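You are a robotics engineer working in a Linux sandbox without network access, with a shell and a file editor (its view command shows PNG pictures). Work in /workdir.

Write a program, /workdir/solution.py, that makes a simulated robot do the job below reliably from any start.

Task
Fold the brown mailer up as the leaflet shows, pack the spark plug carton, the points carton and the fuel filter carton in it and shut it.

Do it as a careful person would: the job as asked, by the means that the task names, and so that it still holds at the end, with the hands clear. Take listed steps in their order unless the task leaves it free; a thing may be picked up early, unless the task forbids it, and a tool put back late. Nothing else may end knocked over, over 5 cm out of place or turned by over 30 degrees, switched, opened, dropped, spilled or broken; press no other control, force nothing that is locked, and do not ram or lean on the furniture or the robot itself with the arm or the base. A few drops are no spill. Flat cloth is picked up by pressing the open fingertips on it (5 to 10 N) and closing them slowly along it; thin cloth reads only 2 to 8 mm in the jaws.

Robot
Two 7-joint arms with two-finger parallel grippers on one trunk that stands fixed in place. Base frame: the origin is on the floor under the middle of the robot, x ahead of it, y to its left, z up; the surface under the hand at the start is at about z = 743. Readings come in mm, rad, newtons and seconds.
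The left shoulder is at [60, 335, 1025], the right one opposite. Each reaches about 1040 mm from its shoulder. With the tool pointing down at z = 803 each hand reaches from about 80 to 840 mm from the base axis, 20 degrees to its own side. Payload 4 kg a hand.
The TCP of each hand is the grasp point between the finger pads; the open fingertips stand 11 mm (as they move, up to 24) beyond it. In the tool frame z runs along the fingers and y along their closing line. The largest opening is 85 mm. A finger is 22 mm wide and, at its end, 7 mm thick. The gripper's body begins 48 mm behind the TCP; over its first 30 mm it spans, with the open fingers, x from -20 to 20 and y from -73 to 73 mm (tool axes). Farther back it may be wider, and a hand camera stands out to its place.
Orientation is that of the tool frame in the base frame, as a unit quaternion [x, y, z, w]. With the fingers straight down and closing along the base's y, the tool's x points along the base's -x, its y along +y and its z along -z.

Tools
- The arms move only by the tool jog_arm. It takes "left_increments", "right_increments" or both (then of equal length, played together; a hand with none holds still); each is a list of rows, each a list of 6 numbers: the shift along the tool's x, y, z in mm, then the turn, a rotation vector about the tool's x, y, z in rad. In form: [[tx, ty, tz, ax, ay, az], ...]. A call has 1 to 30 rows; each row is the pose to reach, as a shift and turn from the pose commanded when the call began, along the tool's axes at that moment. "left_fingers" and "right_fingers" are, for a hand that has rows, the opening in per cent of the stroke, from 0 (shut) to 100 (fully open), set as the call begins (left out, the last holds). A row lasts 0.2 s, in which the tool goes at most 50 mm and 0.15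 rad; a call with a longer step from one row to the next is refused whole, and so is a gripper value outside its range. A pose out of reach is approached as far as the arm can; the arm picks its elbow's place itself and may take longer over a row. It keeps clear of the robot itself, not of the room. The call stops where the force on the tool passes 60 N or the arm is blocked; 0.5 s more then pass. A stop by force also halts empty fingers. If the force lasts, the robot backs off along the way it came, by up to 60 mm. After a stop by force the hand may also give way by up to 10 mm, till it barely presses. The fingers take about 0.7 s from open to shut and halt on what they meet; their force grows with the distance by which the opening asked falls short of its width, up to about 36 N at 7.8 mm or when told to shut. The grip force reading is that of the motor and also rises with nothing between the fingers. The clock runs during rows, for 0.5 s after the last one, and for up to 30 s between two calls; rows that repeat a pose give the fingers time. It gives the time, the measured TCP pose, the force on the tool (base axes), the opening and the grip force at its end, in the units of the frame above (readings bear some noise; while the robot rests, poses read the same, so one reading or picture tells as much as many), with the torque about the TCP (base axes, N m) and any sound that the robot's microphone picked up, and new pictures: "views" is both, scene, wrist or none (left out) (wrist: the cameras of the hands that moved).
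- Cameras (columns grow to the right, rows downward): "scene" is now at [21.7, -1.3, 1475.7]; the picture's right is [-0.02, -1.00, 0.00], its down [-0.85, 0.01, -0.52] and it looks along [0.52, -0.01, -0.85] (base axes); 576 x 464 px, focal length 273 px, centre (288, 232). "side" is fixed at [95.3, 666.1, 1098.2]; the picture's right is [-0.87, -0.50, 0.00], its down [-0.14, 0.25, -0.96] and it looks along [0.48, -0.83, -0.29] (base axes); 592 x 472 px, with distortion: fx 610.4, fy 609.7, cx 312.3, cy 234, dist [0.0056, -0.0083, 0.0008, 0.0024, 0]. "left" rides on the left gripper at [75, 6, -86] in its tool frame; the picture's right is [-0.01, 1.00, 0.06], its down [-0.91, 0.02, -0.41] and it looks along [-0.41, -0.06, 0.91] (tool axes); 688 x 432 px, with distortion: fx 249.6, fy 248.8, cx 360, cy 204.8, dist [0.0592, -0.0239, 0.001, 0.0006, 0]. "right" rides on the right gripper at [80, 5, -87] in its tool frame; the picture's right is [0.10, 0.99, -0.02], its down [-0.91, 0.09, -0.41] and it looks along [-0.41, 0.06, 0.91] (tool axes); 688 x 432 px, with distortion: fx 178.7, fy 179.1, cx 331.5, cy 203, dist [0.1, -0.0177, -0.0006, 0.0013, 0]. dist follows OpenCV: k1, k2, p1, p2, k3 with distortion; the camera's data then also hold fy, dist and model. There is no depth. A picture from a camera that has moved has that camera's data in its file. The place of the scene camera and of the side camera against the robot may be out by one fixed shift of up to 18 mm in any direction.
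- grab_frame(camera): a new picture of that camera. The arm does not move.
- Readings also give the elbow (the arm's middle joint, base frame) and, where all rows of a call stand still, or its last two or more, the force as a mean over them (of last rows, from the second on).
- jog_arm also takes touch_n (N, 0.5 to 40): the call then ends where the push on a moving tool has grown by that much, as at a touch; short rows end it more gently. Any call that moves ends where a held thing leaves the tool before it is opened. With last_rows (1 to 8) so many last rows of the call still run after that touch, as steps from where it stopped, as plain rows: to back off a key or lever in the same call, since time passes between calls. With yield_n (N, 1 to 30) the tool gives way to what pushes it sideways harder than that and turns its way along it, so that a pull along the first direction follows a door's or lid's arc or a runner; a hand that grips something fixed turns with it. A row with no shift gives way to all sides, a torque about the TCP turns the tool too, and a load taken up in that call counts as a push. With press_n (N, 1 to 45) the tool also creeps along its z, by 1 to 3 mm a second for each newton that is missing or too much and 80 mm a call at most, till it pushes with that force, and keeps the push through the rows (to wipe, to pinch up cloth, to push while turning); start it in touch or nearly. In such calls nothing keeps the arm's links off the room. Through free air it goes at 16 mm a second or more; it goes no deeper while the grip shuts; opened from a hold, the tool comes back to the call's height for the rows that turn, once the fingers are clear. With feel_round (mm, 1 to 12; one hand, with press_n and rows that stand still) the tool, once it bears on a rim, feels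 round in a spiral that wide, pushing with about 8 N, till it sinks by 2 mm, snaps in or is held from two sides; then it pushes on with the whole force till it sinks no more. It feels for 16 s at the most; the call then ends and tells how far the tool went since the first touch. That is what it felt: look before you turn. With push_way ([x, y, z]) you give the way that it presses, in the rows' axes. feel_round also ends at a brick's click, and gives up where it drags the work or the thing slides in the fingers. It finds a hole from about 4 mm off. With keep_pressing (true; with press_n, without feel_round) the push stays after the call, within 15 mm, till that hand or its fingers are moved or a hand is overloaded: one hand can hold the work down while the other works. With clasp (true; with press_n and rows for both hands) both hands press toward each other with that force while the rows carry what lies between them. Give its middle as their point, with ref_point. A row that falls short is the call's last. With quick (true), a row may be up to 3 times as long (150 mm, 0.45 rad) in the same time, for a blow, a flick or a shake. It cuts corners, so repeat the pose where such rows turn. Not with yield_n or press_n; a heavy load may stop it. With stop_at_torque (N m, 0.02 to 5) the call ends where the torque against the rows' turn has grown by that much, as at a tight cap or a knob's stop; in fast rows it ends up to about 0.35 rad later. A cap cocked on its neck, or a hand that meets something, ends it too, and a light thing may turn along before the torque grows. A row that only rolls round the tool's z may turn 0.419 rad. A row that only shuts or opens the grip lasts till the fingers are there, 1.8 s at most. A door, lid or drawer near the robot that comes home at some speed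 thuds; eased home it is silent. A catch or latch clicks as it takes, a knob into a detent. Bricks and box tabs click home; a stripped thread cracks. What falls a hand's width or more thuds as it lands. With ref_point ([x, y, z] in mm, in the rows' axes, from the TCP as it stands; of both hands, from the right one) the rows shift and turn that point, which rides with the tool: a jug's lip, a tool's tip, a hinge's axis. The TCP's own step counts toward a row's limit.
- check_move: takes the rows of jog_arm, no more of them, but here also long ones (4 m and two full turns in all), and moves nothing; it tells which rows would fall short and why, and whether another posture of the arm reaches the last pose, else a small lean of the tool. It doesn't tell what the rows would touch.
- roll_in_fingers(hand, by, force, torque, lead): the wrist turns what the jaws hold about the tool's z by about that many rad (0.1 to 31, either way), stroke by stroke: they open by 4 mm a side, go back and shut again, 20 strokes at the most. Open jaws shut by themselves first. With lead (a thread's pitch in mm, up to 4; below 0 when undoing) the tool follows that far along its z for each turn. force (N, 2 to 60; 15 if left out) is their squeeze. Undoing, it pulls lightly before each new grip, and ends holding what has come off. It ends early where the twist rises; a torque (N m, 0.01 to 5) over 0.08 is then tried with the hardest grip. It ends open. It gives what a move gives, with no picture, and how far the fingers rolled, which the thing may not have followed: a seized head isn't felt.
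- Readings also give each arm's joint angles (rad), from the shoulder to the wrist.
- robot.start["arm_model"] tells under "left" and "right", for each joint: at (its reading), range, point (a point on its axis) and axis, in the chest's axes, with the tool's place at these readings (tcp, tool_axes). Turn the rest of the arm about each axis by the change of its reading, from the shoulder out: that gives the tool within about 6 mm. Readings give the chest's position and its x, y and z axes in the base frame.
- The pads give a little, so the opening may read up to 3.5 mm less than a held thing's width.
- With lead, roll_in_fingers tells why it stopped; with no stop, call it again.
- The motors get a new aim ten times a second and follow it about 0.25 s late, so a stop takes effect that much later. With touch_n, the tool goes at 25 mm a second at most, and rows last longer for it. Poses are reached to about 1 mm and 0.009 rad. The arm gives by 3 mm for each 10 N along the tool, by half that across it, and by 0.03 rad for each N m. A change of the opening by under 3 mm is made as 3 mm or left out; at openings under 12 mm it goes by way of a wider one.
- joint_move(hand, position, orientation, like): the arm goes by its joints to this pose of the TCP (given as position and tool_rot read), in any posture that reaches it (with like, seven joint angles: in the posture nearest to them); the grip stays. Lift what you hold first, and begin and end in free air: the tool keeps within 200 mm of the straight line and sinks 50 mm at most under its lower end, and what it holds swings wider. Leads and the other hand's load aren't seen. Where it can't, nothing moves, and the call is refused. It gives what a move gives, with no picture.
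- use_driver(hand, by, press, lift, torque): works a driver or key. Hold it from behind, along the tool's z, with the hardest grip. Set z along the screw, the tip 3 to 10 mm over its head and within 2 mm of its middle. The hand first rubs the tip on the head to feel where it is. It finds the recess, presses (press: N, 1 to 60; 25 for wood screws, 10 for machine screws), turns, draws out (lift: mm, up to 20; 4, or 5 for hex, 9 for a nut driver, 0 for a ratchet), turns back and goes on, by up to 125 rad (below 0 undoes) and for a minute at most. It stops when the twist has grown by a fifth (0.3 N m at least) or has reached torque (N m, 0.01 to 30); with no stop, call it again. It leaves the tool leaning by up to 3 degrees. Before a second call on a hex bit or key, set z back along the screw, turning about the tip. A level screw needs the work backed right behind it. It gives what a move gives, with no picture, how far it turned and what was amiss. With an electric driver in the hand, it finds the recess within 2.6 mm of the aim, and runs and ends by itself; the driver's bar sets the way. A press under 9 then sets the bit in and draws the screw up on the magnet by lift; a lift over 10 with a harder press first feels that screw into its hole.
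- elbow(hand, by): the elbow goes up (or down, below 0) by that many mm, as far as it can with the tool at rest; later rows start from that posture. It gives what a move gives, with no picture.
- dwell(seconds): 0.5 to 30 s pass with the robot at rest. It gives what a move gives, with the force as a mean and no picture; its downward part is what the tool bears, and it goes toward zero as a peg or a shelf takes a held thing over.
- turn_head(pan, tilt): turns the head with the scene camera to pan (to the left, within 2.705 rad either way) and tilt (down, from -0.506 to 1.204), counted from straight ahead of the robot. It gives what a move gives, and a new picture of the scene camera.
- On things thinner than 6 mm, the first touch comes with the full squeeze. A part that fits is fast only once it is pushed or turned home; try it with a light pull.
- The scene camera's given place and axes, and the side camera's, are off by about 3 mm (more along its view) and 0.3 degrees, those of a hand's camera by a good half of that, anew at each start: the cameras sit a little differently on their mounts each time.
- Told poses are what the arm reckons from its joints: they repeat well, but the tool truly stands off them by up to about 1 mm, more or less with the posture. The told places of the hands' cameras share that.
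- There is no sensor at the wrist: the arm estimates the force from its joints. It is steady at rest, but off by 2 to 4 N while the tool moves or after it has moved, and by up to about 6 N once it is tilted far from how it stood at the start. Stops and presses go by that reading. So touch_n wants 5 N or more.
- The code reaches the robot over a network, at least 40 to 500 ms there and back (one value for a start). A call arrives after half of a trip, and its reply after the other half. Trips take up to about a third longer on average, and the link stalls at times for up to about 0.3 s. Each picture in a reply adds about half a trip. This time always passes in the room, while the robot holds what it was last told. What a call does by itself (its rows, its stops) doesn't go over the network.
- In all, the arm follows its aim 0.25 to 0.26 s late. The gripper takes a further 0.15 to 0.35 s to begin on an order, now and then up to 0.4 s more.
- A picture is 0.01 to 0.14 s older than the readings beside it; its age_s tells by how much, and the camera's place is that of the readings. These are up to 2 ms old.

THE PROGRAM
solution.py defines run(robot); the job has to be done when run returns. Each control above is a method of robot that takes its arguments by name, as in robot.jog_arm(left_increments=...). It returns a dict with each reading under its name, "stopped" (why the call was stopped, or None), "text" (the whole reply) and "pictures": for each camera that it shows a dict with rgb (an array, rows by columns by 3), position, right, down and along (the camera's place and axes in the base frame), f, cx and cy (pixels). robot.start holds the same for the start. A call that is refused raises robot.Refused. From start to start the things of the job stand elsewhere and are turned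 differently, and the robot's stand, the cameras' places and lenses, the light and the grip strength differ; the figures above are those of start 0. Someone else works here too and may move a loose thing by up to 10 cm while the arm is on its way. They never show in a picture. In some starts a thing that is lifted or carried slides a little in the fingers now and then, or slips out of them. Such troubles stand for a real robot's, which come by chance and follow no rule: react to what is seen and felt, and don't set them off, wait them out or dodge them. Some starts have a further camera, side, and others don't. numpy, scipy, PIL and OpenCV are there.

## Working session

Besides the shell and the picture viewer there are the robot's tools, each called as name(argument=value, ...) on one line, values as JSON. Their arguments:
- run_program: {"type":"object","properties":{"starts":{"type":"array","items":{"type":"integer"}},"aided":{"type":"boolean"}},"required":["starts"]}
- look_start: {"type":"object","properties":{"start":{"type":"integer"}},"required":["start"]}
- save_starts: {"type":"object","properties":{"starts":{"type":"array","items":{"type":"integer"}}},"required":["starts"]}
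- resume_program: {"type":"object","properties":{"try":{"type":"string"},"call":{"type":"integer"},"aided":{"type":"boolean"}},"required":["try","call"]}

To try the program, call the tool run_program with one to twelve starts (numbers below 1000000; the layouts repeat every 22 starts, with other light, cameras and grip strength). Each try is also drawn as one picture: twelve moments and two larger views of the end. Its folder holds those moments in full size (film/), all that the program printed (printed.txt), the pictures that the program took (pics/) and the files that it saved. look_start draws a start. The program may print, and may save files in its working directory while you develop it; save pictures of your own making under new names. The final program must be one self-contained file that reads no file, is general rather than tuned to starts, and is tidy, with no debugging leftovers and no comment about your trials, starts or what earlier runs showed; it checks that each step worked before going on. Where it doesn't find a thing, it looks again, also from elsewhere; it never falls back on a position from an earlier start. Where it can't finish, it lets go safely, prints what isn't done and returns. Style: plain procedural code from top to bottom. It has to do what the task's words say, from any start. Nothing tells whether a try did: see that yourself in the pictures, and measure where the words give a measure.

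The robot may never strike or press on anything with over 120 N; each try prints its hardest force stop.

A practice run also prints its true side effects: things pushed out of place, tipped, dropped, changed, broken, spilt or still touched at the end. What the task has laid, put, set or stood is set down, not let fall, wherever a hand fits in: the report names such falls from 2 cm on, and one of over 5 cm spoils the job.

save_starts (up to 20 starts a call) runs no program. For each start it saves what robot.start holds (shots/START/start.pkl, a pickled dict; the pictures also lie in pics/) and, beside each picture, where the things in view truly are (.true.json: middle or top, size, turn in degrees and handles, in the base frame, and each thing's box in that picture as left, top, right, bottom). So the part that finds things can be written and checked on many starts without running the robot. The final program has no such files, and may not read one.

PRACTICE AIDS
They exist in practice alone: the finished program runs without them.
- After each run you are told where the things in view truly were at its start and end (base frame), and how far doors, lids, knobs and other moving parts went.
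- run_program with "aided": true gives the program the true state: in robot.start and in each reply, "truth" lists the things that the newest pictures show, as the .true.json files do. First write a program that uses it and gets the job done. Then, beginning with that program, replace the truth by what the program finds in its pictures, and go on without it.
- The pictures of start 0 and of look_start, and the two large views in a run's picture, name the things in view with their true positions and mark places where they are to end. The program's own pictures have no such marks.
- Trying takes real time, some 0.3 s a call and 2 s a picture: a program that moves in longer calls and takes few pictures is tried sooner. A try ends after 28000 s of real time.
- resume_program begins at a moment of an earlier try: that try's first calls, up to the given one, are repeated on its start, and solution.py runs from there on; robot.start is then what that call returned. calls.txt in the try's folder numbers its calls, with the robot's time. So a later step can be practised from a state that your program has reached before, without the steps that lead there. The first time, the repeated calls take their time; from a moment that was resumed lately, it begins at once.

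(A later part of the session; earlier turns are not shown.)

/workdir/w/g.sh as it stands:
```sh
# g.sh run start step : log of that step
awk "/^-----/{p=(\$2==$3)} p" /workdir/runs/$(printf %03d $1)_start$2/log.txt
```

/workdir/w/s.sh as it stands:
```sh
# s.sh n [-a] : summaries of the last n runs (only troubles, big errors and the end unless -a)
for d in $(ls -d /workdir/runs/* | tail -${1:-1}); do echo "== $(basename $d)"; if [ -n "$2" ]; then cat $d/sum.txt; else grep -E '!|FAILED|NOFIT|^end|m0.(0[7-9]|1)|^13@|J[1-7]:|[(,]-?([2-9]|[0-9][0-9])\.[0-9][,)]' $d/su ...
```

run_program(starts=[0,1,2,3,6,7,8], aided=true)

```text
start 0: the program ran to its end; ended at 924 s after 500 calls; force stops 0; side effects: none; picture: runs/062_start0/film.png
truly, at the start (base frame, mm): brown mailer middle [449.0, 13.0, 744.0], turned -101.0 degrees; spark plug carton middle [552.0, -216.0, 755.0], turned -108.0 degrees; brown mailer inside top [452.0, 12.0, 746.0], turned -101.0 degrees; points carton middle [614.0, -400.0, 755.0], turned -70.0 degrees; fuel filter carton middle [613.0, 245.0, 755.0], turned -86.0 degrees; brown mailer left wall top middle [480.0, 170.0, 744.0], turned to 0.0 degrees (shut 90.0, open 0.0); brown mailer left outer wall middle [474.0, 138.0, 744.0], turned to -0.0 degrees (shut 90.0, open 0.0); brown mailer left back ear middle [555.0, 114.0, 744.0], turned to 0.0 degrees (shut 90.0, open 0.0); brown mailer left inner wall middle [486.0, 201.0, 744.0], turned to 0.0 degrees (shut 90.0, open 0.0); brown mailer left front ear middle [390.0, 147.0, 744.0], turned to -0.0 degrees (shut 90.0, open 0.0); brown mailer left lid wing middle [637.0, 86.0, 744.0], turned to 0.0 degrees (shut 90.0, open 0.0); brown mailer back wall middle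 [533.0, -4.0, 744.0], turned to -0.0 degrees (shut 90.0, open 0.0); brown mailer right inner wall middle [411.0, -175.0, 744.0], turned to 0.0 degrees (shut 90.0, open 0.0); brown mailer lid middle [615.0, -20.0, 744.0], turned to -0.0 degrees (shut 90.0, open 0.0); brown mailer front wall middle [365.0, 30.0, 744.0], turned to 0.0 degrees (shut 90.0, open 0.0); brown mailer right wall top middle [417.0, -144.0, 744.0], turned to 0.0 degrees (shut 90.0, open 0.0)
truly, at the end (base frame, mm): brown mailer middle [538.0, -9.0, 744.0], turned 91.0 degrees; brown mailer right wall top middle [536.0, 87.0, 802.0], turned to 93.7 degrees (shut 90.0, open 0.0); brown mailer left wall top middle [540.0, -104.0, 802.0], turned to 93.7 degrees (shut 90.0, open 0.0); brown mailer right outer wall middle [536.0, 90.0, 774.0], turned to 89.5 degrees (shut 90.0, open 0.0); brown mailer left outer wall middle [540.0, -107.0, 774.0], turned to 89.5 degrees (shut 90.0, open 0.0); brown mailer right lid wing middle [536.0, 75.0, 779.0], turned to 97.9 degrees (shut 90.0, open 0.0); brown mailer right inner wall middle [536.0, 83.0, 773.0], turned to 85.6 degrees (shut 90.0, open 0.0); brown mailer left lid wing middle [539.0, -92.0, 779.0], turned to 98.3 degrees (shut 90.0, open 0.0); brown mailer left inner wall middle [540.0, -100.0, 773.0], turned to 85.6 degrees (shut 90.0, open 0.0); brown mailer lid middle [537.0, -9.0, 800.0], turned to 91.2 degrees (shut 90.0, open 0.0); brown mailer back wall middle [482.0, -10.0, 774.0], turned to 91.2 degrees (shut 90.0, open 0.0); brown mailer tuck flap middle [592.0, -7.0, 772.0], turned to 88.4 degrees (shut 90.0, open 0.0); brown mailer front wall middle [595.0, -7.0, 773.0], turned to 89.2 degrees (shut 90.0, open 0.0); leaflet middle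 [884.0, -44.0, 876.0], turned -92.0 degrees
truly, parts that move: brown mailer left wall top turns from 90 (shut) to 0 (open) degrees: 0 at the start, 0 to 97.7 on the way, 93.7 at the end; brown mailer left outer wall turns from 90 (shut) to 0 (open) degrees: -0 at the start, -0 to 90.5 on the way, 89.5 at the end; brown mailer left back ear turns from 90 (shut) to 0 (open) degrees: 0 at the start, -78.3 to 163 on the way, 89.5 at the end; brown mailer left inner wall turns from 90 (shut) to 0 (open) degrees: 0 at the start, 0 to 107.8 on the way, 85.6 at the end; brown mailer left front ear turns from 90 (shut) to 0 (open) degrees: -0 at the start, -77.6 to 162 on the way, 89.5 at the end; brown mailer left lid wing turns from 90 (shut) to 0 (open) degrees: 0 at the start, -0.2 to 172 on the way, 98.3 at the end; brown mailer back wall turns from 90 (shut) to 0 (open) degrees: -0 at the start, -0 to 160.9 on the way, 91.2 at the end; brown mailer right inner wall turns from 90 (shut) to 0 (open) degrees: 0 at the start, 0 to 110 on the way, 85.6 at the end

start 1: the program ran to its end; ended at 1093 s after 489 calls; force stops 0; side effects: none; picture: runs/062_start1/film.png
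truly, at the start (base frame, mm): brown mailer middle [513.0, -11.0, 744.0], turned -116.0 degrees; spark plug carton middle [590.0, 294.0, 754.0], turned -105.0 degrees; brown mailer inside top [517.0, -13.0, 745.0], turned -116.0 degrees; points carton middle [427.0, -378.0, 754.0], turned -80.0 degrees; fuel filter carton middle [542.0, -361.0, 754.0], turned -149.0 degrees; brown mailer right inner wall middle [430.0, -184.0, 744.0], turned to 0.0 degrees (shut 90.0, open 0.0); brown mailer right wall top middle [443.0, -155.0, 744.0], turned to 0.0 degrees (shut 90.0, open 0.0); brown mailer right back ear middle [537.0, -155.0, 744.0], turned to 0.0 degrees (shut 90.0, open 0.0); brown mailer right lid wing middle [619.0, -183.0, 744.0], turned to 0.0 degrees (shut 90.0, open 0.0); brown mailer left front ear middle [489.0, 134.0, 744.0], turned to -0.0 degrees (shut 90.0, open 0.0); brown mailer right outer wall middle [458.0, -126.0, 744.0], turned to -0.0 degrees (shut 90.0, open 0.0); brown mailer front wall middle [436.0, 26.0, 744.0], turned to 0.0 degrees (shut 90.0, open 0.0); brown mailer left outer wall middle [569.0, 104.0, 744.0], turned to -0.0 degrees (shut 90.0, open 0.0); brown mailer left wall top middle [583.0, 133.0, 744.0], turned to 0.0 degrees (shut 90.0, open 0.0); brown mailer left inner wall middle [596.0, 162.0, 744.0], turned to 0.0 degrees (shut 90.0, open 0.0); brown mailer right front ear middle [385.0, -82.0, 744.0], turned to -0.0 degrees (shut 90.0, open 0.0)
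truly, at the end (base frame, mm): brown mailer right wall top middle [527.0, 124.0, 802.0], turned to 93.8 degrees (shut 90.0, open 0.0); brown mailer left wall top middle [537.0, -66.0, 802.0], turned to 92.8 degrees (shut 90.0, open 0.0); brown mailer right outer wall middle [527.0, 127.0, 773.0], turned to 89.5 degrees (shut 90.0, open 0.0); brown mailer left outer wall middle [538.0, -70.0, 773.0], turned to 89.5 degrees (shut 90.0, open 0.0); brown mailer right lid wing middle [527.0, 112.0, 779.0], turned to 99.0 degrees (shut 90.0, open 0.0); brown mailer left lid wing middle [536.0, -55.0, 779.0], turned to 98.6 degrees (shut 90.0, open 0.0); brown mailer right inner wall middle [527.0, 120.0, 773.0], turned to 85.5 degrees (shut 90.0, open 0.0); brown mailer left inner wall middle [537.0, -62.0, 773.0], turned to 86.5 degrees (shut 90.0, open 0.0); brown mailer lid middle [532.0, 29.0, 800.0], turned to 91.2 degrees (shut 90.0, open 0.0); brown mailer back wall middle [476.0, 26.0, 773.0], turned to 91.2 degrees (shut 90.0, open 0.0); brown mailer tuck flap middle [586.0, 32.0, 772.0], turned to 88.4 degrees (shut 90.0, open 0.0); brown mailer front wall middle [589.0, 32.0, 773.0], turned to 89.2 degrees (shut 90.0, open 0.0); leaflet middle [916.0, 25.0, 875.0], turned -93.0 degrees
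truly, parts that move: brown mailer right inner wall turns from 90 (shut) to 0 (open) degrees: 0 at the start, 0 to 109.1 on the way, 85.5 at the end; brown mailer right wall top turns from 90 (shut) to 0 (open) degrees: 0 at the start, 0 to 94.1 on the way, 93.8 at the end; brown mailer right back ear turns from 90 (shut) to 0 (open) degrees: 0 at the start, -78.4 to 162.6 on the way, 89.5 at the end; brown mailer right lid wing turns from 90 (shut) to 0 (open) degrees: 0 at the start, -0.1 to 172 on the way, 99 at the end; brown mailer left front ear turns from 90 (shut) to 0 (open) degrees: -0 at the start, -77.8 to 163 on the way, 89.5 at the end; brown mailer right outer wall turns from 90 (shut) to 0 (open) degrees: -0 at the start, -0.2 to 90.5 on the way, 89.5 at the end; brown mailer front wall turns from 90 (shut) to 0 (open) degrees: 0 at the start, 0 to 160.8 on the way, 89.2 at the end; brown mailer left outer wall turns from 90 (shut) to 0 (open) degrees: -0 at the start, -0 to 90.5 on the way, 89.5 at the end

start 2: the program ran to its end; ended at 941 s after 500 calls; force stops 0; side effects: none; picture: runs/062_start2/film.png
truly, at the start (base frame, mm): brown mailer middle [489.0, -146.0, 737.0], turned -98.0 degrees; spark plug carton middle [721.0, 194.0, 748.0], turned 50.0 degrees; brown mailer inside top [493.0, -146.0, 739.0], turned -98.0 degrees; points carton middle [717.0, -330.0, 749.0], turned -16.0 degrees; fuel filter carton middle [616.0, -355.0, 748.0], turned 39.0 degrees; brown mailer left inner wall middle [514.0, 44.0, 737.0], turned to 0.0 degrees (shut 90.0, open 0.0); brown mailer left wall top middle [510.0, 13.0, 737.0], turned to 0.0 degrees (shut 90.0, open 0.0); brown mailer left front ear middle [421.0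, -16.0, 737.0], turned to -0.0 degrees (shut 90.0, open 0.0); brown mailer left outer wall middle [506.0, -19.0, 737.0], turned to -0.0 degrees (shut 90.0, open 0.0); brown mailer left back ear middle [588.0, -38.0, 737.0], turned to 0.0 degrees (shut 90.0, open 0.0); brown mailer right inner wall middle [463.0, -336.0, 737.0], turned to 0.0 degrees (shut 90.0, open 0.0); brown mailer right wall top middle [467.0, -304.0, 737.0], turned to 0.0 degrees (shut 90.0, open 0.0); brown mailer front wall middle [404.0, -134.0, 737.0], turned to 0.0 degrees (shut 90.0, open 0.0); brown mailer right outer wall middle [472.0, -272.0, 737.0], turned to -0.0 degrees (shut 90.0, open 0.0); brown mailer right back ear middle [556.0, -276.0, 737.0], turned to 0.0 degrees (shut 90.0, open 0.0); brown mailer right front ear middle [389.0, -253.0, 737.0], turned to -0.0 degrees (shut 90.0, open 0.0)
truly, at the end (base frame, mm): brown mailer middle [533.0, -17.0, 737.0], turned 91.0 degrees; brown mailer left wall top middle [534.0, -112.0, 795.0], turned to 93.7 degrees (shut 90.0, open 0.0); brown mailer right wall top middle [532.0, 78.0, 795.0], turned to 92.7 degrees (shut 90.0, open 0.0); brown mailer left outer wall middle [534.0, -115.0, 767.0], turned to 89.5 degrees (shut 90.0, open 0.0); brown mailer right outer wall middle [532.0, 82.0, 767.0], turned to 89.5 degrees (shut 90.0, open 0.0); brown mailer left lid wing middle [533.0, -101.0, 772.0], turned to 98.2 degrees (shut 90.0, open 0.0); brown mailer right lid wing middle [532.0, 67.0, 772.0], turned to 97.6 degrees (shut 90.0, open 0.0); brown mailer left inner wall middle [534.0, -108.0, 767.0], turned to 85.6 degrees (shut 90.0, open 0.0); brown mailer right inner wall middle [532.0, 75.0, 767.0], turned to 86.6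 degrees (shut 90.0, open 0.0); brown mailer lid middle [532.0, -17.0, 793.0], turned to 91.4 degrees (shut 90.0, open 0.0); brown mailer back wall middle [477.0, -17.0, 767.0], turned to 91.0 degrees (shut 90.0, open 0.0); brown mailer tuck flap middle [587.0, -16.0, 765.0], turned to 88.2 degrees (shut 90.0, open 0.0); brown mailer front wall middle [590.0, -16.0, 766.0], turned to 89.3 degrees (shut 90.0, open 0.0); leaflet middle [896.0, -65.0, 869.0], turned -92.0 degrees
truly, parts that move: brown mailer left inner wall turns from 90 (shut) to 0 (open) degrees: 0 at the start, 0 to 107.3 on the way, 85.6 at the end; brown mailer left wall top turns from 90 (shut) to 0 (open) degrees: 0 at the start, -0.1 to 96.8 on the way, 93.7 at the end; brown mailer left front ear turns from 90 (shut) to 0 (open) degrees: -0 at the start, -78.9 to 162.7 on the way, 89.5 at the end; brown mailer left outer wall turns from 90 (shut) to 0 (open) degrees: -0 at the start, -0 to 90.5 on the way, 89.5 at the end; brown mailer left back ear turns from 90 (shut) to 0 (open) degrees: 0 at the start, -77.7 to 162.3 on the way, 89.5 at the end; brown mailer right inner wall turns from 90 (shut) to 0 (open) degrees: 0 at the start, 0 to 109.5 on the way, 86.6 at the end; brown mailer right wall top turns from 90 (shut) to 0 (open) degrees: 0 at the start, 0 to 94 on the way, 92.7 at the end; brown mailer front wall turns from 90 (shut) to 0 (open) degrees: 0 at the start, 0 to 161.3 on the way, 89.3 at the end

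start 3: the program ran to its end; ended at 993 s after 539 calls; force stops 0; side effects: none; picture: runs/062_start3/film.png
truly, at the start (base frame, mm): brown mailer middle [504.0, -95.0, 736.0], turned -61.0 degrees; spark plug carton middle [685.0, -265.0, 748.0], turned -114.0 degrees; brown mailer inside top [507.0, -93.0, 738.0], turned -61.0 degrees; points carton middle [758.0, 365.0, 747.0], turned 172.0 degrees; fuel filter carton middle [452.0, -339.0, 748.0], turned 142.0 degrees; brown mailer left back ear middle [520.0, 51.0, 736.0], turned to 0.0 degrees (shut 90.0, open 0.0); brown mailer left lid wing middle [602.0, 81.0, 736.0], turned to 0.0 degrees (shut 90.0, open 0.0); brown mailer left inner wall middle [412.0, 73.0, 736.0], turned to 0.0 degrees (shut 90.0, open 0.0); brown mailer left wall top middle [427.0, 46.0, 736.0], turned to 0.0 degrees (shut 90.0, open 0.0); brown mailer left outer wall middle [443.0, 17.0, 736.0], turned to -0.0 degrees (shut 90.0, open 0.0); brown mailer right front ear middle [487.0, -240.0, 736.0], turned to -0.0 degrees (shut 90.0, open 0.0); brown mailer right wall top middle [580.0, -235.0, 736.0], turned to 0.0 degrees (shut 90.0, open 0.0); brown mailer right outer wall middle [565.0, -207.0, 736.0], turned to -0.0 degrees (shut 90.0, open 0.0); brown mailer right inner wall middle [595.0, -263.0, 736.0], turned to 0.0 degrees (shut 90.0, open 0.0); brown mailer lid middle [653.0, -14.0, 736.0], turned to -0.0 degrees (shut 90.0, open 0.0); brown mailer front wall middle [429.0, -136.0, 736.0], turned to 0.0 degrees (shut 90.0, open 0.0)
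truly, at the end (base frame, mm): brown mailer middle [531.0, 26.0, 736.0], turned 90.0 degrees; spark plug carton middle [529.0, -32.0, 751.0], turned 180.0 degrees; brown mailer inside top [527.0, 26.0, 738.0], turned 90.0 degrees; points carton middle [550.0, 51.0, 750.0], turned 90.0 degrees; fuel filter carton middle [444.0, -384.0, 748.0], turned 141.0 degrees; brown mailer right lid wing middle [454.0, 110.0, 850.0], turned to 98.0 degrees (shut 90.0, open 0.0); brown mailer left lid wing middle [454.0, -58.0, 850.0], turned to 98.5 degrees (shut 90.0, open 0.0); brown mailer right wall top middle [532.0, 121.0, 794.0], turned to 94.2 degrees (shut 90.0, open 0.0); brown mailer left wall top middle [531.0, -69.0, 794.0], turned to 92.7 degrees (shut 90.0, open 0.0); brown mailer right outer wall middle [532.0, 125.0, 766.0], turned to 89.5 degrees (shut 90.0, open 0.0); brown mailer left outer wall middle [531.0, -72.0, 766.0], turned to 89.5 degrees (shut 90.0, open 0.0); brown mailer right back ear middle [500.0, 121.0, 764.0], turned to 89.5 degrees (shut 90.0, open 0.0); brown mailer right inner wall middle [532.0, 117.0, 765.0], turned to 85.1 degrees (shut 90.0, open 0.0); brown mailer left back ear middle [500.0, -69.0, 764.0], turned to 89.5 degrees (shut 90.0, open 0.0); brown mailer left inner wall middle [531.0, -65.0, 766.0], turned to 86.5 degrees (shut 90.0, open 0.0); brown mailer right front ear middle [563.0, 121.0, 764.0], turned to 89.5 degrees (shut 90.0, open 0.0)
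truly, parts that move: brown mailer left back ear turns from 90 (shut) to 0 (open) degrees: 0 at the start, -78.1 to 163.1 on the way, 89.5 at the end; brown mailer left lid wing turns from 90 (shut) to 0 (open) degrees: 0 at the start, 0 to 172 on the way, 98.5 at the end; brown mailer left inner wall turns from 90 (shut) to 0 (open) degrees: 0 at the start, 0 to 108.4 on the way, 86.5 at the end; brown mailer left wall top turns from 90 (shut) to 0 (open) degrees: 0 at the start, 0 to 93.9 on the way, 92.7 at the end; brown mailer left outer wall turns from 90 (shut) to 0 (open) degrees: -0 at the start, -0 to 90.4 on the way, 89.5 at the end; brown mailer right front ear turns from 90 (shut) to 0 (open) degrees: -0 at the start, -77.5 to 162.9 on the way, 89.5 at the end; brown mailer right wall top turns from 90 (shut) to 0 (open) degrees: 0 at the start, 0 to 94.2 on the way, 94.2 at the end; brown mailer right outer wall turns from 90 (shut) to 0 (open) degrees: -0 at the start, -0 to 90.5 on the way, 89.5 at the end

start 6: the program ran to its end; ended at 802 s after 450 calls; force stops 0; side effects: none; picture: runs/062_start6/film.png
truly, at the start (base frame, mm): brown mailer middle [727.0, 198.0, 747.0], turned 101.0 degrees; spark plug carton middle [554.0, 371.0, 758.0], turned -31.0 degrees; brown mailer inside top [723.0, 198.0, 748.0], turned 101.0 degrees; points carton middle [769.0, -317.0, 757.0], turned 64.0 degrees; fuel filter carton middle [655.0, -389.0, 758.0], turned -156.0 degrees; brown mailer right lid wing middle [539.0, 273.0, 747.0], turned to 0.0 degrees (shut 90.0, open 0.0); brown mailer tuck flap middle [482.0, 151.0, 747.0], turned to -0.0 degrees (shut 90.0, open 0.0); brown mailer lid middle [561.0, 166.0,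 747.0], turned to -0.0 degrees (shut 90.0, open 0.0); brown mailer right back ear middle [622.0, 300.0, 747.0], turned to 0.0 degrees (shut 90.0, open 0.0); brown mailer back wall middle [643.0, 182.0, 747.0], turned to -0.0 degrees (shut 90.0, open 0.0); brown mailer right outer wall middle [703.0, 324.0, 747.0], turned to -0.0 degrees (shut 90.0, open 0.0); brown mailer right wall top middle [697.0, 355.0, 747.0], turned to 0.0 degrees (shut 90.0, open 0.0); brown mailer right inner wall middle [691.0, 387.0, 747.0], turned to 0.0 degrees (shut 90.0, open 0.0); brown mailer left lid wing middle [580.0, 60.0, 747.0], turned to 0.0 degrees (shut 90.0, open 0.0); brown mailer left back ear middle [667.0, 65.0, 747.0], turned to 0.0 degrees (shut 90.0, open 0.0); brown mailer right front ear middle [787.0, 332.0, 747.0], turned to -0.0 degrees (shut 90.0, open 0.0)
truly, at the end (base frame, mm): brown mailer left wall top middle [563.0, -68.0, 805.0], turned to 93.1 degrees (shut 90.0, open 0.0); brown mailer right wall top middle [556.0, 122.0, 805.0], turned to 94.1 degrees (shut 90.0, open 0.0); brown mailer left outer wall middle [563.0, -72.0, 776.0], turned to 89.5 degrees (shut 90.0, open 0.0); brown mailer right outer wall middle [556.0, 125.0, 776.0], turned to 89.5 degrees (shut 90.0, open 0.0); brown mailer left lid wing middle [562.0, -57.0, 781.0], turned to 97.7 degrees (shut 90.0, open 0.0); brown mailer left inner wall middle [563.0, -64.0, 776.0], turned to 86.1 degrees (shut 90.0, open 0.0); brown mailer right lid wing middle [556.0, 110.0, 781.0], turned to 99.3 degrees (shut 90.0, open 0.0); brown mailer right inner wall middle [556.0, 118.0, 776.0], turned to 85.2 degrees (shut 90.0, open 0.0); brown mailer left front ear middle [595.0, -67.0, 775.0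], turned to 89.5 degrees (shut 90.0, open 0.0); brown mailer lid middle [559.0, 27.0, 803.0], turned to 91.2 degrees (shut 90.0, open 0.0); brown mailer back wall middle [503.0, 25.0, 776.0], turned to 91.2 degrees (shut 90.0, open 0.0); brown mailer tuck flap middle [613.0, 29.0, 775.0], turned to 88.4 degrees (shut 90.0, open 0.0); brown mailer front wall middle [616.0, 29.0, 776.0], turned to 89.2 degrees (shut 90.0, open 0.0)
truly, parts that move: brown mailer right lid wing turns from 90 (shut) to 0 (open) degrees: 0 at the start, 0 to 172 on the way, 99.3 at the end; brown mailer tuck flap turns from 90 (shut) to 0 (open) degrees: -0 at the start, -1.4 to 114.8 on the way, 88.4 at the end; brown mailer lid turns from 90 (shut) to 0 (open) degrees: -0 at the start, -84.1 to 91.2 on the way, 91.2 at the end; brown mailer right back ear turns from 90 (shut) to 0 (open) degrees: 0 at the start, -78.6 to 160.5 on the way, 89.5 at the end; brown mailer back wall turns from 90 (shut) to 0 (open) degrees: -0 at the start, -0 to 161 on the way, 91.2 at the end; brown mailer right outer wall turns from 90 (shut) to 0 (open) degrees: -0 at the start, -0 to 90.5 on the way, 89.5 at the end; brown mailer right wall top turns from 90 (shut) to 0 (open) degrees: 0 at the start, 0 to 95.5 on the way, 94.1 at the end; brown mailer right inner wall turns from 90 (shut) to 0 (open) degrees: 0 at the start, 0 to 109.2 on the way, 85.2 at the end

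start 7: the program ran to its end; ended at 880 s after 505 calls; force stops 0; side effects: none; picture: runs/062_start7/film.png
truly, at the start (base frame, mm): brown mailer middle [473.0, -117.0, 744.0], turned -104.0 degrees; spark plug carton middle [616.0, -483.0, 755.0], turned 41.0 degrees; brown mailer inside top [476.0, -118.0, 745.0], turned -104.0 degrees; points carton middle [512.0, -422.0, 753.0], turned 118.0 degrees; fuel filter carton middle [560.0, 188.0, 755.0], turned 53.0 degrees; brown mailer left front ear middle [420.0, 19.0, 744.0], turned to -0.0 degrees (shut 90.0, open 0.0); brown mailer right inner wall middle [426.0, -303.0, 744.0], turned to 0.0 degrees (shut 90.0, open 0.0); brown mailer front wall middle [390.0, -97.0, 744.0], turned to 0.0 degrees (shut 90.0, open 0.0); brown mailer right wall top middle [434.0, -272.0, 744.0], turned to 0.0 degrees (shut 90.0, open 0.0); brown mailer left outer wall middle [503.0, 7.0, 744.0], turned to -0.0 degrees (shut 90.0, open 0.0); brown mailer left wall top middle [511.0, 38.0, 744.0], turned to 0.0 degrees (shut 90.0, open 0.0); brown mailer right back ear middle [525.0, -254.0, 744.0], turned to 0.0 degrees (shut 90.0, open 0.0); brown mailer right outer wall middle [442.0, -241.0, 744.0], turned to -0.0 degrees (shut 90.0, open 0.0); brown mailer left inner wall middle [519.0, 69.0, 744.0], turned to 0.0 degrees (shut 90.0, open 0.0); brown mailer right lid wing middle [612.0, -263.0, 744.0], turned to 0.0 degrees (shut 90.0, open 0.0); brown mailer right front ear middle [362.0, -213.0, 744.0], turned to -0.0 degrees (shut 90.0, open 0.0)
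truly, at the end (base frame, mm): brown mailer right wall top middle [532.0, 77.0, 802.0], turned to 92.8 degrees (shut 90.0, open 0.0); brown mailer left wall top middle [536.0, -113.0, 801.0], turned to 94.6 degrees (shut 90.0, open 0.0); brown mailer left outer wall middle [536.0, -117.0, 773.0], turned to 89.6 degrees (shut 90.0, open 0.0); brown mailer right outer wall middle [531.0, 80.0, 773.0], turned to 89.5 degrees (shut 90.0, open 0.0); brown mailer left lid wing middle [536.0, -103.0, 778.0], turned to 96.5 degrees (shut 90.0, open 0.0); brown mailer right lid wing middle [531.0, 66.0, 778.0], turned to 97.2 degrees (shut 90.0, open 0.0); brown mailer right inner wall middle [532.0, 73.0, 773.0], turned to 86.5 degrees (shut 90.0, open 0.0); brown mailer left inner wall middle [536.0, -110.0, 773.0], turned to 84.7 degrees (shut 90.0, open 0.0); brown mailer left front ear middle [568.0, -113.0, 772.0], turned to 89.5 degrees (shut 90.0, open 0.0); brown mailer lid middle [534.0, -18.0, 799.0], turned to 91.2 degrees (shut 90.0, open 0.0); brown mailer back wall middle [478.0, -20.0, 773.0], turned to 91.2 degrees (shut 90.0, open 0.0); brown mailer tuck flap middle [588.0, -17.0, 772.0], turned to 88.4 degrees (shut 90.0, open 0.0); brown mailer front wall middle [591.0, -17.0, 772.0], turned to 89.2 degrees (shut 90.0, open 0.0); leaflet middle [899.0, -71.0, 875.0], turned -93.0 degrees
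truly, parts that move: brown mailer left front ear turns from 90 (shut) to 0 (open) degrees: -0 at the start, -78.4 to 163.4 on the way, 89.5 at the end; brown mailer right inner wall turns from 90 (shut) to 0 (open) degrees: 0 at the start, 0 to 109 on the way, 86.5 at the end; brown mailer front wall turns from 90 (shut) to 0 (open) degrees: 0 at the start, 0 to 161 on the way, 89.2 at the end; brown mailer right wall top turns from 90 (shut) to 0 (open) degrees: 0 at the start, 0 to 94.4 on the way, 92.8 at the end; brown mailer left outer wall turns from 90 (shut) to 0 (open) degrees: -0 at the start, -0 to 90.5 on the way, 89.6 at the end; brown mailer left wall top turns from 90 (shut) to 0 (open) degrees: 0 at the start, 0 to 98.3 on the way, 94.6 at the end; brown mailer right back ear turns from 90 (shut) to 0 (open) degrees: 0 at the start, -78.4 to 162.3 on the way, 89.5 at the end; brown mailer right outer wall turns from 90 (shut) to 0 (open) degrees: -0 at the start, -0 to 90.6 on the way, 89.5 at the end

start 8: the program ran to its end; ended at 264 s after 214 calls; force stops 0; side effects: none; picture: runs/062_start8/film.png
truly, at the start (base frame, mm): brown mailer middle [538.0, -173.0, 740.0], turned -74.0 degrees; spark plug carton middle [742.0, 176.0, 750.0], turned 104.0 degrees; brown mailer inside top [542.0, -172.0, 741.0], turned -74.0 degrees; points carton middle [685.0, -485.0, 750.0], turned -130.0 degrees; fuel filter carton middle [451.0, -415.0, 751.0], turned 141.0 degrees; brown mailer left front ear middle [424.0, -80.0, 740.0], turned to -0.0 degrees (shut 90.0, open 0.0); brown mailer left inner wall middle [485.0, 12.0, 740.0], turned to 0.0 degrees (shut 90.0, open 0.0); brown mailer left wall top middle [494.0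, -19.0, 740.0], turned to 0.0 degrees (shut 90.0, open 0.0); brown mailer right inner wall middle [590.0, -357.0, 740.0], turned to 0.0 degrees (shut 90.0, open 0.0); brown mailer left outer wall middle [503.0, -50.0, 740.0], turned to -0.0 degrees (shut 90.0, open 0.0); brown mailer right wall top middle [582.0, -326.0, 740.0], turned to 0.0 degrees (shut 90.0, open 0.0); brown mailer right front ear middle [490.0, -311.0, 740.0], turned to -0.0 degrees (shut 90.0, open 0.0); brown mailer right outer wall middle [573.0, -295.0, 740.0], turned to -0.0 degrees (shut 90.0, open 0.0); brown mailer left back ear middle [586.0, -34.0, 740.0], turned to 0.0 degrees (shut 90.0, open 0.0); brown mailer front wall middle [456.0, -196.0, 740.0], turned to 0.0 degrees (shut 90.0, open 0.0); brown mailer right back ear middle [652.0, -265.0, 740.0], turned to 0.0 degrees (shut 90.0, open 0.0)
truly, at the end (base frame, mm): brown mailer middle [538.0, -173.0, 740.0], turned -74.0 degrees; spark plug carton middle [740.0, 209.0, 750.0], turned 104.0 degrees; brown mailer inside top [542.0, -172.0, 741.0], turned -74.0 degrees; points carton middle [685.0, -485.0, 750.0], turned -130.0 degrees; fuel filter carton middle [436.0, -424.0, 751.0], turned 142.0 degrees; brown mailer right outer wall middle [573.0, -295.0, 740.0], turned to -0.0 degrees (shut 90.0, open 0.0); brown mailer right wall top middle [582.0, -326.0, 740.0], turned to 0.0 degrees (shut 90.0, open 0.0); brown mailer right front ear middle [490.0, -311.0, 740.0], turned to -0.0 degrees (shut 90.0, open 0.0); brown mailer right inner wall middle [590.0, -357.0, 740.0], turned to 0.0 degrees (shut 90.0, open 0.0); brown mailer right back ear middle [652.0, -265.0, 740.0], turned to 0.0 degrees (shut 90.0, open 0.0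); brown mailer front wall middle [456.0, -196.0, 740.0], turned to 0.0 degrees (shut 90.0, open 0.0); brown mailer back wall middle [620.0, -149.0, 740.0], turned to -0.0 degrees (shut 90.0, open 0.0); brown mailer left inner wall middle [485.0, 12.0, 740.0], turned to 0.0 degrees (shut 90.0, open 0.0); brown mailer right lid wing middle [731.0, -230.0, 740.0], turned to 0.0 degrees (shut 90.0, open 0.0); brown mailer left wall top middle [494.0, -19.0, 740.0], turned to 0.0 degrees (shut 90.0, open 0.0); brown mailer left back ear middle [586.0, -34.0, 740.0], turned to 0.0 degrees (shut 90.0, open 0.0)
truly, parts that move: brown mailer left front ear turns from 90 (shut) to 0 (open) degrees: -0 at the start, -0 to -0 on the way, -0 at the end; brown mailer left inner wall turns from 90 (shut) to 0 (open) degrees: 0 at the start, 0 to 0 on the way, 0 at the end; brown mailer left wall top turns from 90 (shut) to 0 (open) degrees: 0 at the start, 0 to 0 on the way, 0 at the end; brown mailer right inner wall turns from 90 (shut) to 0 (open) degrees: 0 at the start, 0 to 0 on the way, 0 at the end; brown mailer left outer wall turns from 90 (shut) to 0 (open) degrees: -0 at the start, -0 to -0 on the way, -0 at the end; brown mailer right wall top turns from 90 (shut) to 0 (open) degrees: 0 at the start, 0 to 0 on the way, 0 at the end; brown mailer right front ear turns from 90 (shut) to 0 (open) degrees: -0 at the start, -0 to -0 on the way, -0 at the end; brown mailer right outer wall turns from 90 (shut) to 0 (open) degrees: -0 at the start, -0 to -0 on the way, -0 at the end
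```

```bash
cd /workdir; sh w/s.sh 7; sh w/g.sh 62 8 0 | cut -c1-150 | sed -n 1,60p
```

```text
== 062_start0
13@468 shut the lid m0.02 err(0.0,0.0,-0.3,0.2) front=89/89 back=89/91 lid=91/91 
end Lwing=98 Rwing=98 s-58,2,14 p14,26,14 f17,-23,14
== 062_start1
13@457 shut the lid lEL380 m0.02 err(1.0,-1.0,0.7,0.0) front=90/89 back=90/91 lid=91/91 
end Rwing=99 Lwing=99 s-58,1,13 p15,25,13 f16,-24,13
== 062_start2
13@468 shut the lid m0.03 err(-0.5,0.5,-0.4,-0.4) front=90/89 back=90/91 lid=91/91 
end Rwing=98 Lwing=98 s-55,3,14 p14,26,15 f15,-21,14
== 062_start3
4@181 left ears lEL627 lJ1:-0.01 m0.04 err(-1.0,-0.5,-0.0,0.2) front=86/86 back=82/82 lid=-38/-38 
5@202 left side wall lEL658 lJ1:-0.02 m0.03 err(-1.0,0.0,-0.0,0.0) front=88/88 back=88/88 lid=-38/-39 Router=90/90 Rtop=50/93 Rinner=90/86 
7@283 left wing lEL565 m0.03 err(-2.0,-0.5,-0.0,0.2) front=90/89 back=88/91 lid=-22/-26 Rwing=100/98 
8@312 right wing lEL482 lJ1:0.08 m0.02 err(-1.0,-0.5,-0.0,-0.2) front=90/90 back=88/91 lid=-22/-26 Lwing=99/98 
9@341 tuck flap lEL477 lJ1:0.08 m0.02 err(-1.0,-0.5,-0.0,-0.2) front=90/90 back=88/90 lid=-38/-40 tuck=61/64 
   ! 402 m0.02 err(-0.5,0.0,-0.0,0.0) front=90/90 back=88/90 lid=-38/-40 Broke off trying to pack the points carton: a move fell short: out of reach
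   ! 407 m0.02 err(-0.5,0.0,-0.0,0.0) front=90/90 back=88/90 lid=-38/-40 The left hand could not draw back: a move fell short: out of reach
11@387 pack the points  lEL530 lJ1:-0.01 m0.02 err(-0.5,0.0,-0.0,-0.2) front=90/90 back=88/90 lid=-38/-40 
   ! 445 m0.02 err(-0.5,0.0,-0.0,-0.2) front=90/90 back=88/90 lid=-38/-40 Did not manage to pack the fuel filter carton.
   ! 474 m0.02 err(-1.0,0.0,-0.0,-0.2) front=90/90 back=88/90 lid=-38/-40 Did not manage to pack the fuel filter carton.
   ! 502 m0.02 err(-0.5,-0.5,-0.0,-0.2) front=90/90 back=88/90 lid=-38/-40 Did not manage to pack the fuel filter carton.
   ! 531 m0.02 err(0.0,0.0,-0.0,-0.2) front=90/90 back=88/90 lid=-39/-40 Did not manage to pack the fuel filter carton.
12@418 pack the fuel fi lEL374 m0.02 err(0.0,0.0,-0.0,-0.2) front=90/90 back=88/90 lid=-39/-40 FAILED gave up
end Lwing=98 lid=-40 tuck=64 Rwing=98 s-58,2,15 p25,-19,14 f-410,87,12
== 062_start6
0@0 lay the blank re rEL422 rJ4:0.00 rJ6:0.03 m0.03 err(0.0,1.0,0.3,-0.2)  
5@166 left side wall m0.07 err(1.0,0.5,0.3,0.0) front=89/88 back=88/88 lid=-38/-39 Router=90/90 Rtop=43/93 Rinner=90/86 
6@214 right side wall m0.08 err(0.0,1.5,0.3,-0.2) front=90/89 back=90/89 lid=-39/-39 Louter=90/90 Ltop=34/93 Linner=90/86 
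9@325 tuck flap m0.07 err(0.5,0.5,0.3,-0.4) front=90/90 back=90/90 lid=-40/-40 tuck=64/64 
10@347 pack the spark p m0.07 err(0.0,0.0,0.3,-0.4) front=90/90 back=90/90 lid=-39/-40 
11@371 pack the points  m0.07 err(0.0,0.0,0.3,-0.4) front=90/90 back=90/90 lid=-39/-40 
12@394 pack the fuel fi m0.07 err(0.5,0.5,0.3,-0.4) front=90/90 back=90/90 lid=-40/-40 
13@418 shut the lid m0.02 err(1.5,-0.5,0.3,0.0) front=90/89 back=90/91 lid=91/91 
end Rwing=99 Lwing=98 s-55,2,14 p17,23,13 f15,-22,14
== 062_start7
13@473 shut the lid m0.02 err(1.0,-1.0,0.1,0.4) front=90/89 back=90/91 lid=91/91 
end Rwing=97 Lwing=96 s-58,4,14 p15,26,12 f16,-23,14
== 062_start8
   ! 42 m0.02 err(2.5,-2.5,0.0,0.0)  Broke off trying to lay the blank ready: a move fell short: out of reach
   ! 46 m0.02 err(2.5,-2.5,0.0,0.0)  The left hand could not draw back: a move fell short: out of reach
   ! 50 m0.02 err(2.5,-2.5,0.0,0.0)  Did not manage to lay the blank ready.
   ! 94 m0.02 err(2.5,-3.0,0.0,0.0)  Broke off trying to lay the blank ready: a move fell short: out of reach
   ! 98 m0.02 err(2.5,-3.0,0.0,0.0)  The left hand could not draw back: a move fell short: out of reach
   ! 102 m0.02 err(2.5,-3.0,0.0,0.0)  Did not manage to lay the blank ready.
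   ! 146 m0.02 err(2.0,-3.0,0.0,0.0)  Broke off trying to lay the blank ready: a move fell short: out of reach
   ! 149 m0.02 err(2.0,-3.0,0.0,0.0)  The left hand could not draw back: a move fell short: out of reach
   ! 154 m0.02 err(2.0,-3.0,0.0,0.0)  Did not manage to lay the blank ready.
   ! 198 m0.02 err(2.5,-3.5,0.5,0.0)  Broke off trying to lay the blank ready: a move fell short: out of reach
   ! 201 m0.02 err(2.5,-3.5,0.5,0.0)  The left hand could not draw back: a move fell short: out of reach
   ! 206 m0.02 err(2.5,-3.5,0.5,0.0)  Did not manage to lay the blank ready.
0@0 lay the blank re lJ4:-0.01 m0.02 err(2.5,-3.5,0.5,0.0)  FAILED gave up
end Lfe=-0 Linner=0 Ltop=0 Rinner=0 Louter=-0 Rtop=0 Rfe=-0 Router=-0 Lbe=0 front=0 Rbe=0 Lwing=0 back=-0 Rwing=0 tuck=-0 lid=-0 s-312,299,10 p340,55,10 f213,-167,11
----- 0 lay the blank ready
4 go:483 l(-350,107,230) F(-2,1,2) g85/0 r(365,-126,204) F(0,0,0) g85/0  
5 go:483 l(-350,107,230) F(-2,1,2) g85/0 r(135,-13,230) F(3,-1,0) g85/0  
6 survey:504 l(-350,109,229) F(-3,0,1) r(135,-13,230) F(2,0,0)  
   fit m0.02 err(2.5,-2.5,0.0,0.0) 
10 hover_ove:663 l(-350,120,231) F(-3,0,2) r(131,-17,230) F(2,-1,0)  
11 hover_ove:664 r(164,-224,116) F(0,2,0) g85/0  
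   carton fuel filter err(-0.5,0.0,0.2) size 76.4,40.4 / [75.0, 38.0, 26.0]
13 hover_ove:664 r(188,-214,62) F(1,0,-1) g85/0  
   carton fuel filter err(-0.5,-0.5,0.0) size 75.2,39.2 / [75.0, 38.0, 26.0]
15 pick_cart:712 r(207,-153,35) F(0,0,1) g59/0  
16 pick_cart:714 r(206,-152,7) F(0,1,0) g59/0  
17 pick_cart:716 r(206,-152,7) F(0,1,0) g37/2  
18 pick_cart:716 r(206,-152,7) F(0,1,1) g37/15  
19 pick_cart:719 r(206,-152,20) F(1,1,-3) g37/15  f[451,-415,764,141,0]
20 park_cart:796 r(210,-169,19) F(0,2,0) g37/15  f[436,-424,763,141,0]
21 set_down:729 r(211,-168,7) F(1,0,2) g37/15  f[436,-424,751,141,0]
22 set_down:730 r(210,-168,6) F(0,0,1) g46/0  
23 park_cart:801 r(209,-169,127) F(1,0,-2) g46/0  
24 hover_ove:663 l(-350,120,231) F(-3,2,1) r(130,-17,230) F(2,-2,-1) g46/0  
25 hover_ove:664 l(-294,251,119) F(-1,0,2) g85/0  
   carton spark plug err(2.0,-0.5,0.5) size 86.4,26.6 / [85.0, 24.0, 24.0]
27 hover_ove:664 l(-289,264,63) F(-2,1,1) g85/0  
   carton spark plug err(2.0,-0.5,-0.2) size 86.0,27.0 / [85.0, 24.0, 24.0]
29 pick_cart:712 l(-282,291,34) F(-1,-1,1) g47/0  
30 pick_cart:714 l(-282,293,8) F(-1,1,3) g47/0  
31 pick_cart:716 l(-282,293,9) F(-1,1,3) g24/1  s[744,176,750,104,0]
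32 pick_cart:716 l(-282,293,9) F(-1,0,3) g24/14  
33 pick_cart:719 l(-282,293,21) F(0,1,0) g24/14  s[744,176,762,104,0]
34 park_cart:796 l(-310,298,22) F(0,0,2) g24/13  s[741,204,763,104,0]
35 set_down:729 l(-310,297,9) F(-1,0,4) g24/14  s[741,204,750,104,0]
36 set_down:730 l(-310,297,8) F(-1,0,2) g33/0  
37 park_cart:801 l(-310,298,129) F(0,0,2) g33/0  
38 survey:504 l(-349,122,231) F(-3,0,0) r(130,-17,230) F(3,-1,0)  
   fit m0.02 err(2.5,-2.5,0.0,0.0) 
42 slide_str:839 l(-73,168,77) F(0,0,2) J4=0.05 r(61,-86,70) F(1,0,0) left hand out of reach, approached as far as the arm can: row 9 (row 9: joint 4 
##    ! 42 m0.02 err(2.5,-2.5,0.0,0.0)  Broke off trying to lay the blank ready: a move fell short: out of reach
45 withdraw:1301 r(60,-85,131) F(0,1,-2)  
46 withdraw:1301 l(-75,165,109) F(0,2,0) J4=0.04 left hand out of reach, approached as far as the arm can: row 4 (row 4: joint 4 at its end (1 is at t
##    ! 46 m0.02 err(2.5,-2.5,0.0,0.0)  The left hand could not draw back: a move fell short: out of reach
49 go:483 l(-349,120,230) F(-1,1,3) r(60,-85,130) F(1,0,-1)  
50 go:483 l(-349,120,230) F(-1,1,2) r(131,-17,230) F(3,-1,-1)  
##    ! 50 m0.02 err(2.5,-2.5,0.0,0.0)  Did not manage to lay the blank ready.
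56 go:483 l(-350,108,230) F(-2,1,2) r(135,-12,230) F(3,-1,-1)  
57 go:483 l(-350,108,230) F(-2,1,2) r(136,-13,230) F(2,-2,-1)  
58 survey:504 l(-349,107,230) F(-2,1,2) r(135,-12,230) F(2,-2,-1)  
   fit m0.02 err(3.0,-3.0,0.0,0.0) 
62 hover_ove:663 l(-350,121,231) F(-2,1,2) r(131,-19,230) F(1,0,-1)  
63 hover_ove:664 r(167,-242,116) F(1,1,0) g85/0  
   carton fuel filter err(0.5,-0.5,-0.5) size 75.6,40.4 / [75.0, 38.0, 26.0]
65 hover_ove:664 r(192,-231,62) F(-1,0,0) g85/0  
   carton fuel filter err(0.0,-1.0,0.0) size 75.2,39.2 / [75.0, 38.0, 26.0]
67 pick_cart:712 r(211,-170,34) F(0,0,0) g59/0  
68 pick_cart:714 r(210,-169,8) F(0,0,0) g59/0  
69 pick_cart:716 r(210,-169,8) F(0,1,0) g37/3  
70 pick_cart:716 r(210,-169,8) F(0,1,0) g37/16  
71 pick_cart:719 r(210,-169,19) F(0,-1,-3) g37/16  f[436,-424,763,141,0]
72 park_cart:796 r(210,-169,19) F(1,-1,0) g37/16  
73 set_down:729 r(209,-168,8) F(0,-1,4) g37/15  f[436,-423,751,141,0]
74 set_down:730 r(209,-168,7) F(1,0,0) g46/0  
```

```bash
cd /workdir; sh w/s.sh 3 -a | grep -A5 start3 | cut -c1-150; sh w/s.sh 4 -a | head -7| cut -c1-150; grep -n ' go:' runs/062_start3/log.txt | cut -c1-150; sh w/g.sh 62 3 11 | cut -c1-200; sed -n 1,12p runs/062_start3/calls.txt
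```

```text
== 062_start3
0@0 lay the blank re lEL399 rEL457 m0.03 err(-1.5,0.5,-0.0,-0.2)  
1@108 front wall lEL398 m0.03 err(-1.0,0.5,-0.0,0.2) front=91/92 Rfe=-41/-42 Lfe=-40/-42 
2@131 back wall lEL422 m0.03 err(-1.0,0.0,-0.0,0.2) front=92/92 back=90/91 lid=-37/-38 Rbe=-42/-43 Lbe=-41/-43 
3@161 right ears lEL393 m0.04 err(-0.5,0.0,-0.0,0.2) front=86/86 back=82/84 lid=-37/-38 
4@181 left ears lEL627 lJ1:-0.01 m0.04 err(-1.0,-0.5,-0.0,0.2) front=86/86 back=82/82 lid=-38/-38 
5@202 left side wall lEL658 lJ1:-0.02 m0.03 err(-1.0,0.0,-0.0,0.0) front=88/88 back=88/88 lid=-38/-39 Router=90/90 Rtop=50/93 Rinner=90/86 
2:4 go:483 l(-280,231,229) F(1,-1,-1) g85/0 r(155,-142,297) F(-2,0,2) g85/0 EL-457  
3:5 go:483 l(-280,231,229) F(0,-1,-1) g85/0 r(153,-20,230) F(0,-2,1) g85/0  
114:132 go:483 l(179,3,161) F(0,1,-1) r(-170,170,131) F(1,3,0)  
135:153 go:483 l(35,-26,4) F(0,-1,33) r(-258,-31,231) F(0,1,0)  
381:411 go:483 l(244,-29,230) F(0,-1,0) g64/0 r(-180,21,198) F(1,1,0)  
382:412 go:483 l(244,-29,230) F(0,-1,0) g64/0 r(-257,-29,230) F(1,1,1)  
----- 11 pack the points carton
388 hover_ove:663 l(243,-30,229) F(0,0,0) EL463 r(-258,-31,230) F(1,1,-1)  
389 hover_ove:664 l(335,-192,119) F(0,0,-1) g85/0 EL525  
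   carton points err(-1.0,0.0,1.0) size 54.2,41.0 / [53.0, 39.0, 25.0]
391 hover_ove:664 l(340,-198,64) F(1,0,0) g85/0 EL530  
   carton points err(-0.5,0.5,-0.8) size 54.2,41.0 / [53.0, 39.0, 25.0]
393 pick_cart:712 l(340,-226,33) F(-1,0,1) g74/1 EL431  
394 pick_cart:714 l(341,-225,2) F(1,0,0) g74/0 EL430  
395 pick_cart:716 l(341,-225,2) F(0,-1,0) g53/4 EL430  
396 pick_cart:716 l(341,-225,2) F(0,0,0) g52/20 EL430  
397 pick_cart:719 l(340,-225,14) F(1,0,-1) g52/19 EL428  p[757,365,759,171,0]
398 pack_cart:1181 l(339,-225,103) F(0,0,-2) g52/19 EL411  p[757,364,848,171,0]
399 pack_cart:1182 l(200,-19,104) F(0,-2,-1) g52/19 EL467 r(-180,10,160) F(0,0,1)  p[549,226,849,90,1]
   fit m0.02 err(-0.5,0.0,-0.0,0.0) front=90/90 back=88/90 lid=-38/-40
402 pack_cart:1186 l(24,-20,96) F(1,0,-1) g52/19 J1=3.06 left hand out of reach, approached as far as the arm can: row 8 (row 8: joint 1 at its end (1 is at the shoulder); short by 9.0 mm and 0.0 rad)
##    ! 402 m0.02 err(-0.5,0.0,-0.0,0.0) front=90/90 back=88/90 lid=-38/-40 Broke off trying to pack the points carton: a move fell short: out of reach
405 withdraw:1297 l(25,-20,5) F(1,1,2) g52/20 J1=3.06 stopped in row 20 (left hand): TOUCH p[549,51,751,90,1]
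406 withdraw:1299 l(25,-20,5) F(1,1,1) g64/0 J1=3.06  
407 withdraw:1301 l(26,-20,119) F(0,-1,-1) g64/0 J1=3.06 left hand out of reach, approached as far as the arm can: row 11 (row 11: joint 1 at its end (1 is at the shoulder); short by 11.0 mm and 0.0 r
##    ! 407 m0.02 err(-0.5,0.0,-0.0,0.0) front=90/90 back=88/90 lid=-38/-40 The left hand could not draw back: a move fell short: out of reach
410 withdraw:1301 r(-180,21,198) F(0,1,1)  
411 go:483 l(244,-29,230) F(0,-1,0) g64/0 r(-180,21,198) F(1,1,0)  
412 go:483 l(244,-29,230) F(0,-1,0) g64/0 r(-257,-29,230) F(1,1,1)  
413 close_vie:549 l(190,139,271) F(0,0,-1) EL374 r(-190,140,270) F(-2,0,-1)  
416 close_vie:549 l(179,10,161) F(1,-1,-1) r(-179,11,160) F(1,1,1)  
   fit m0.02 err(-0.5,0.0,-0.0,-0.2) front=90/90 back=88/90 lid=-38/-40
   carton points err(1.5,3.0,-0.8) size 48.6,37.8 / [53.0, 39.0, 25.0]
## 11@387 pack the points  lEL530 lJ1:-0.01 m0.02 err(-0.5,0.0,-0.0,-0.2) front=90/90 back=88/90 lid=-38/-40 
1 0.1 s grab_frame
2 0.4 s grab_frame
3 0.7 s grab_frame
4 9.0 s joint_move
5 17.3 s joint_move
6 18.8 s jog_arm
7 18.9 s grab_frame
8 19.2 s grab_frame
9 19.4 s grab_frame
10 20.7 s jog_arm
11 22.8 s jog_arm
12 22.9 s grab_frame
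```

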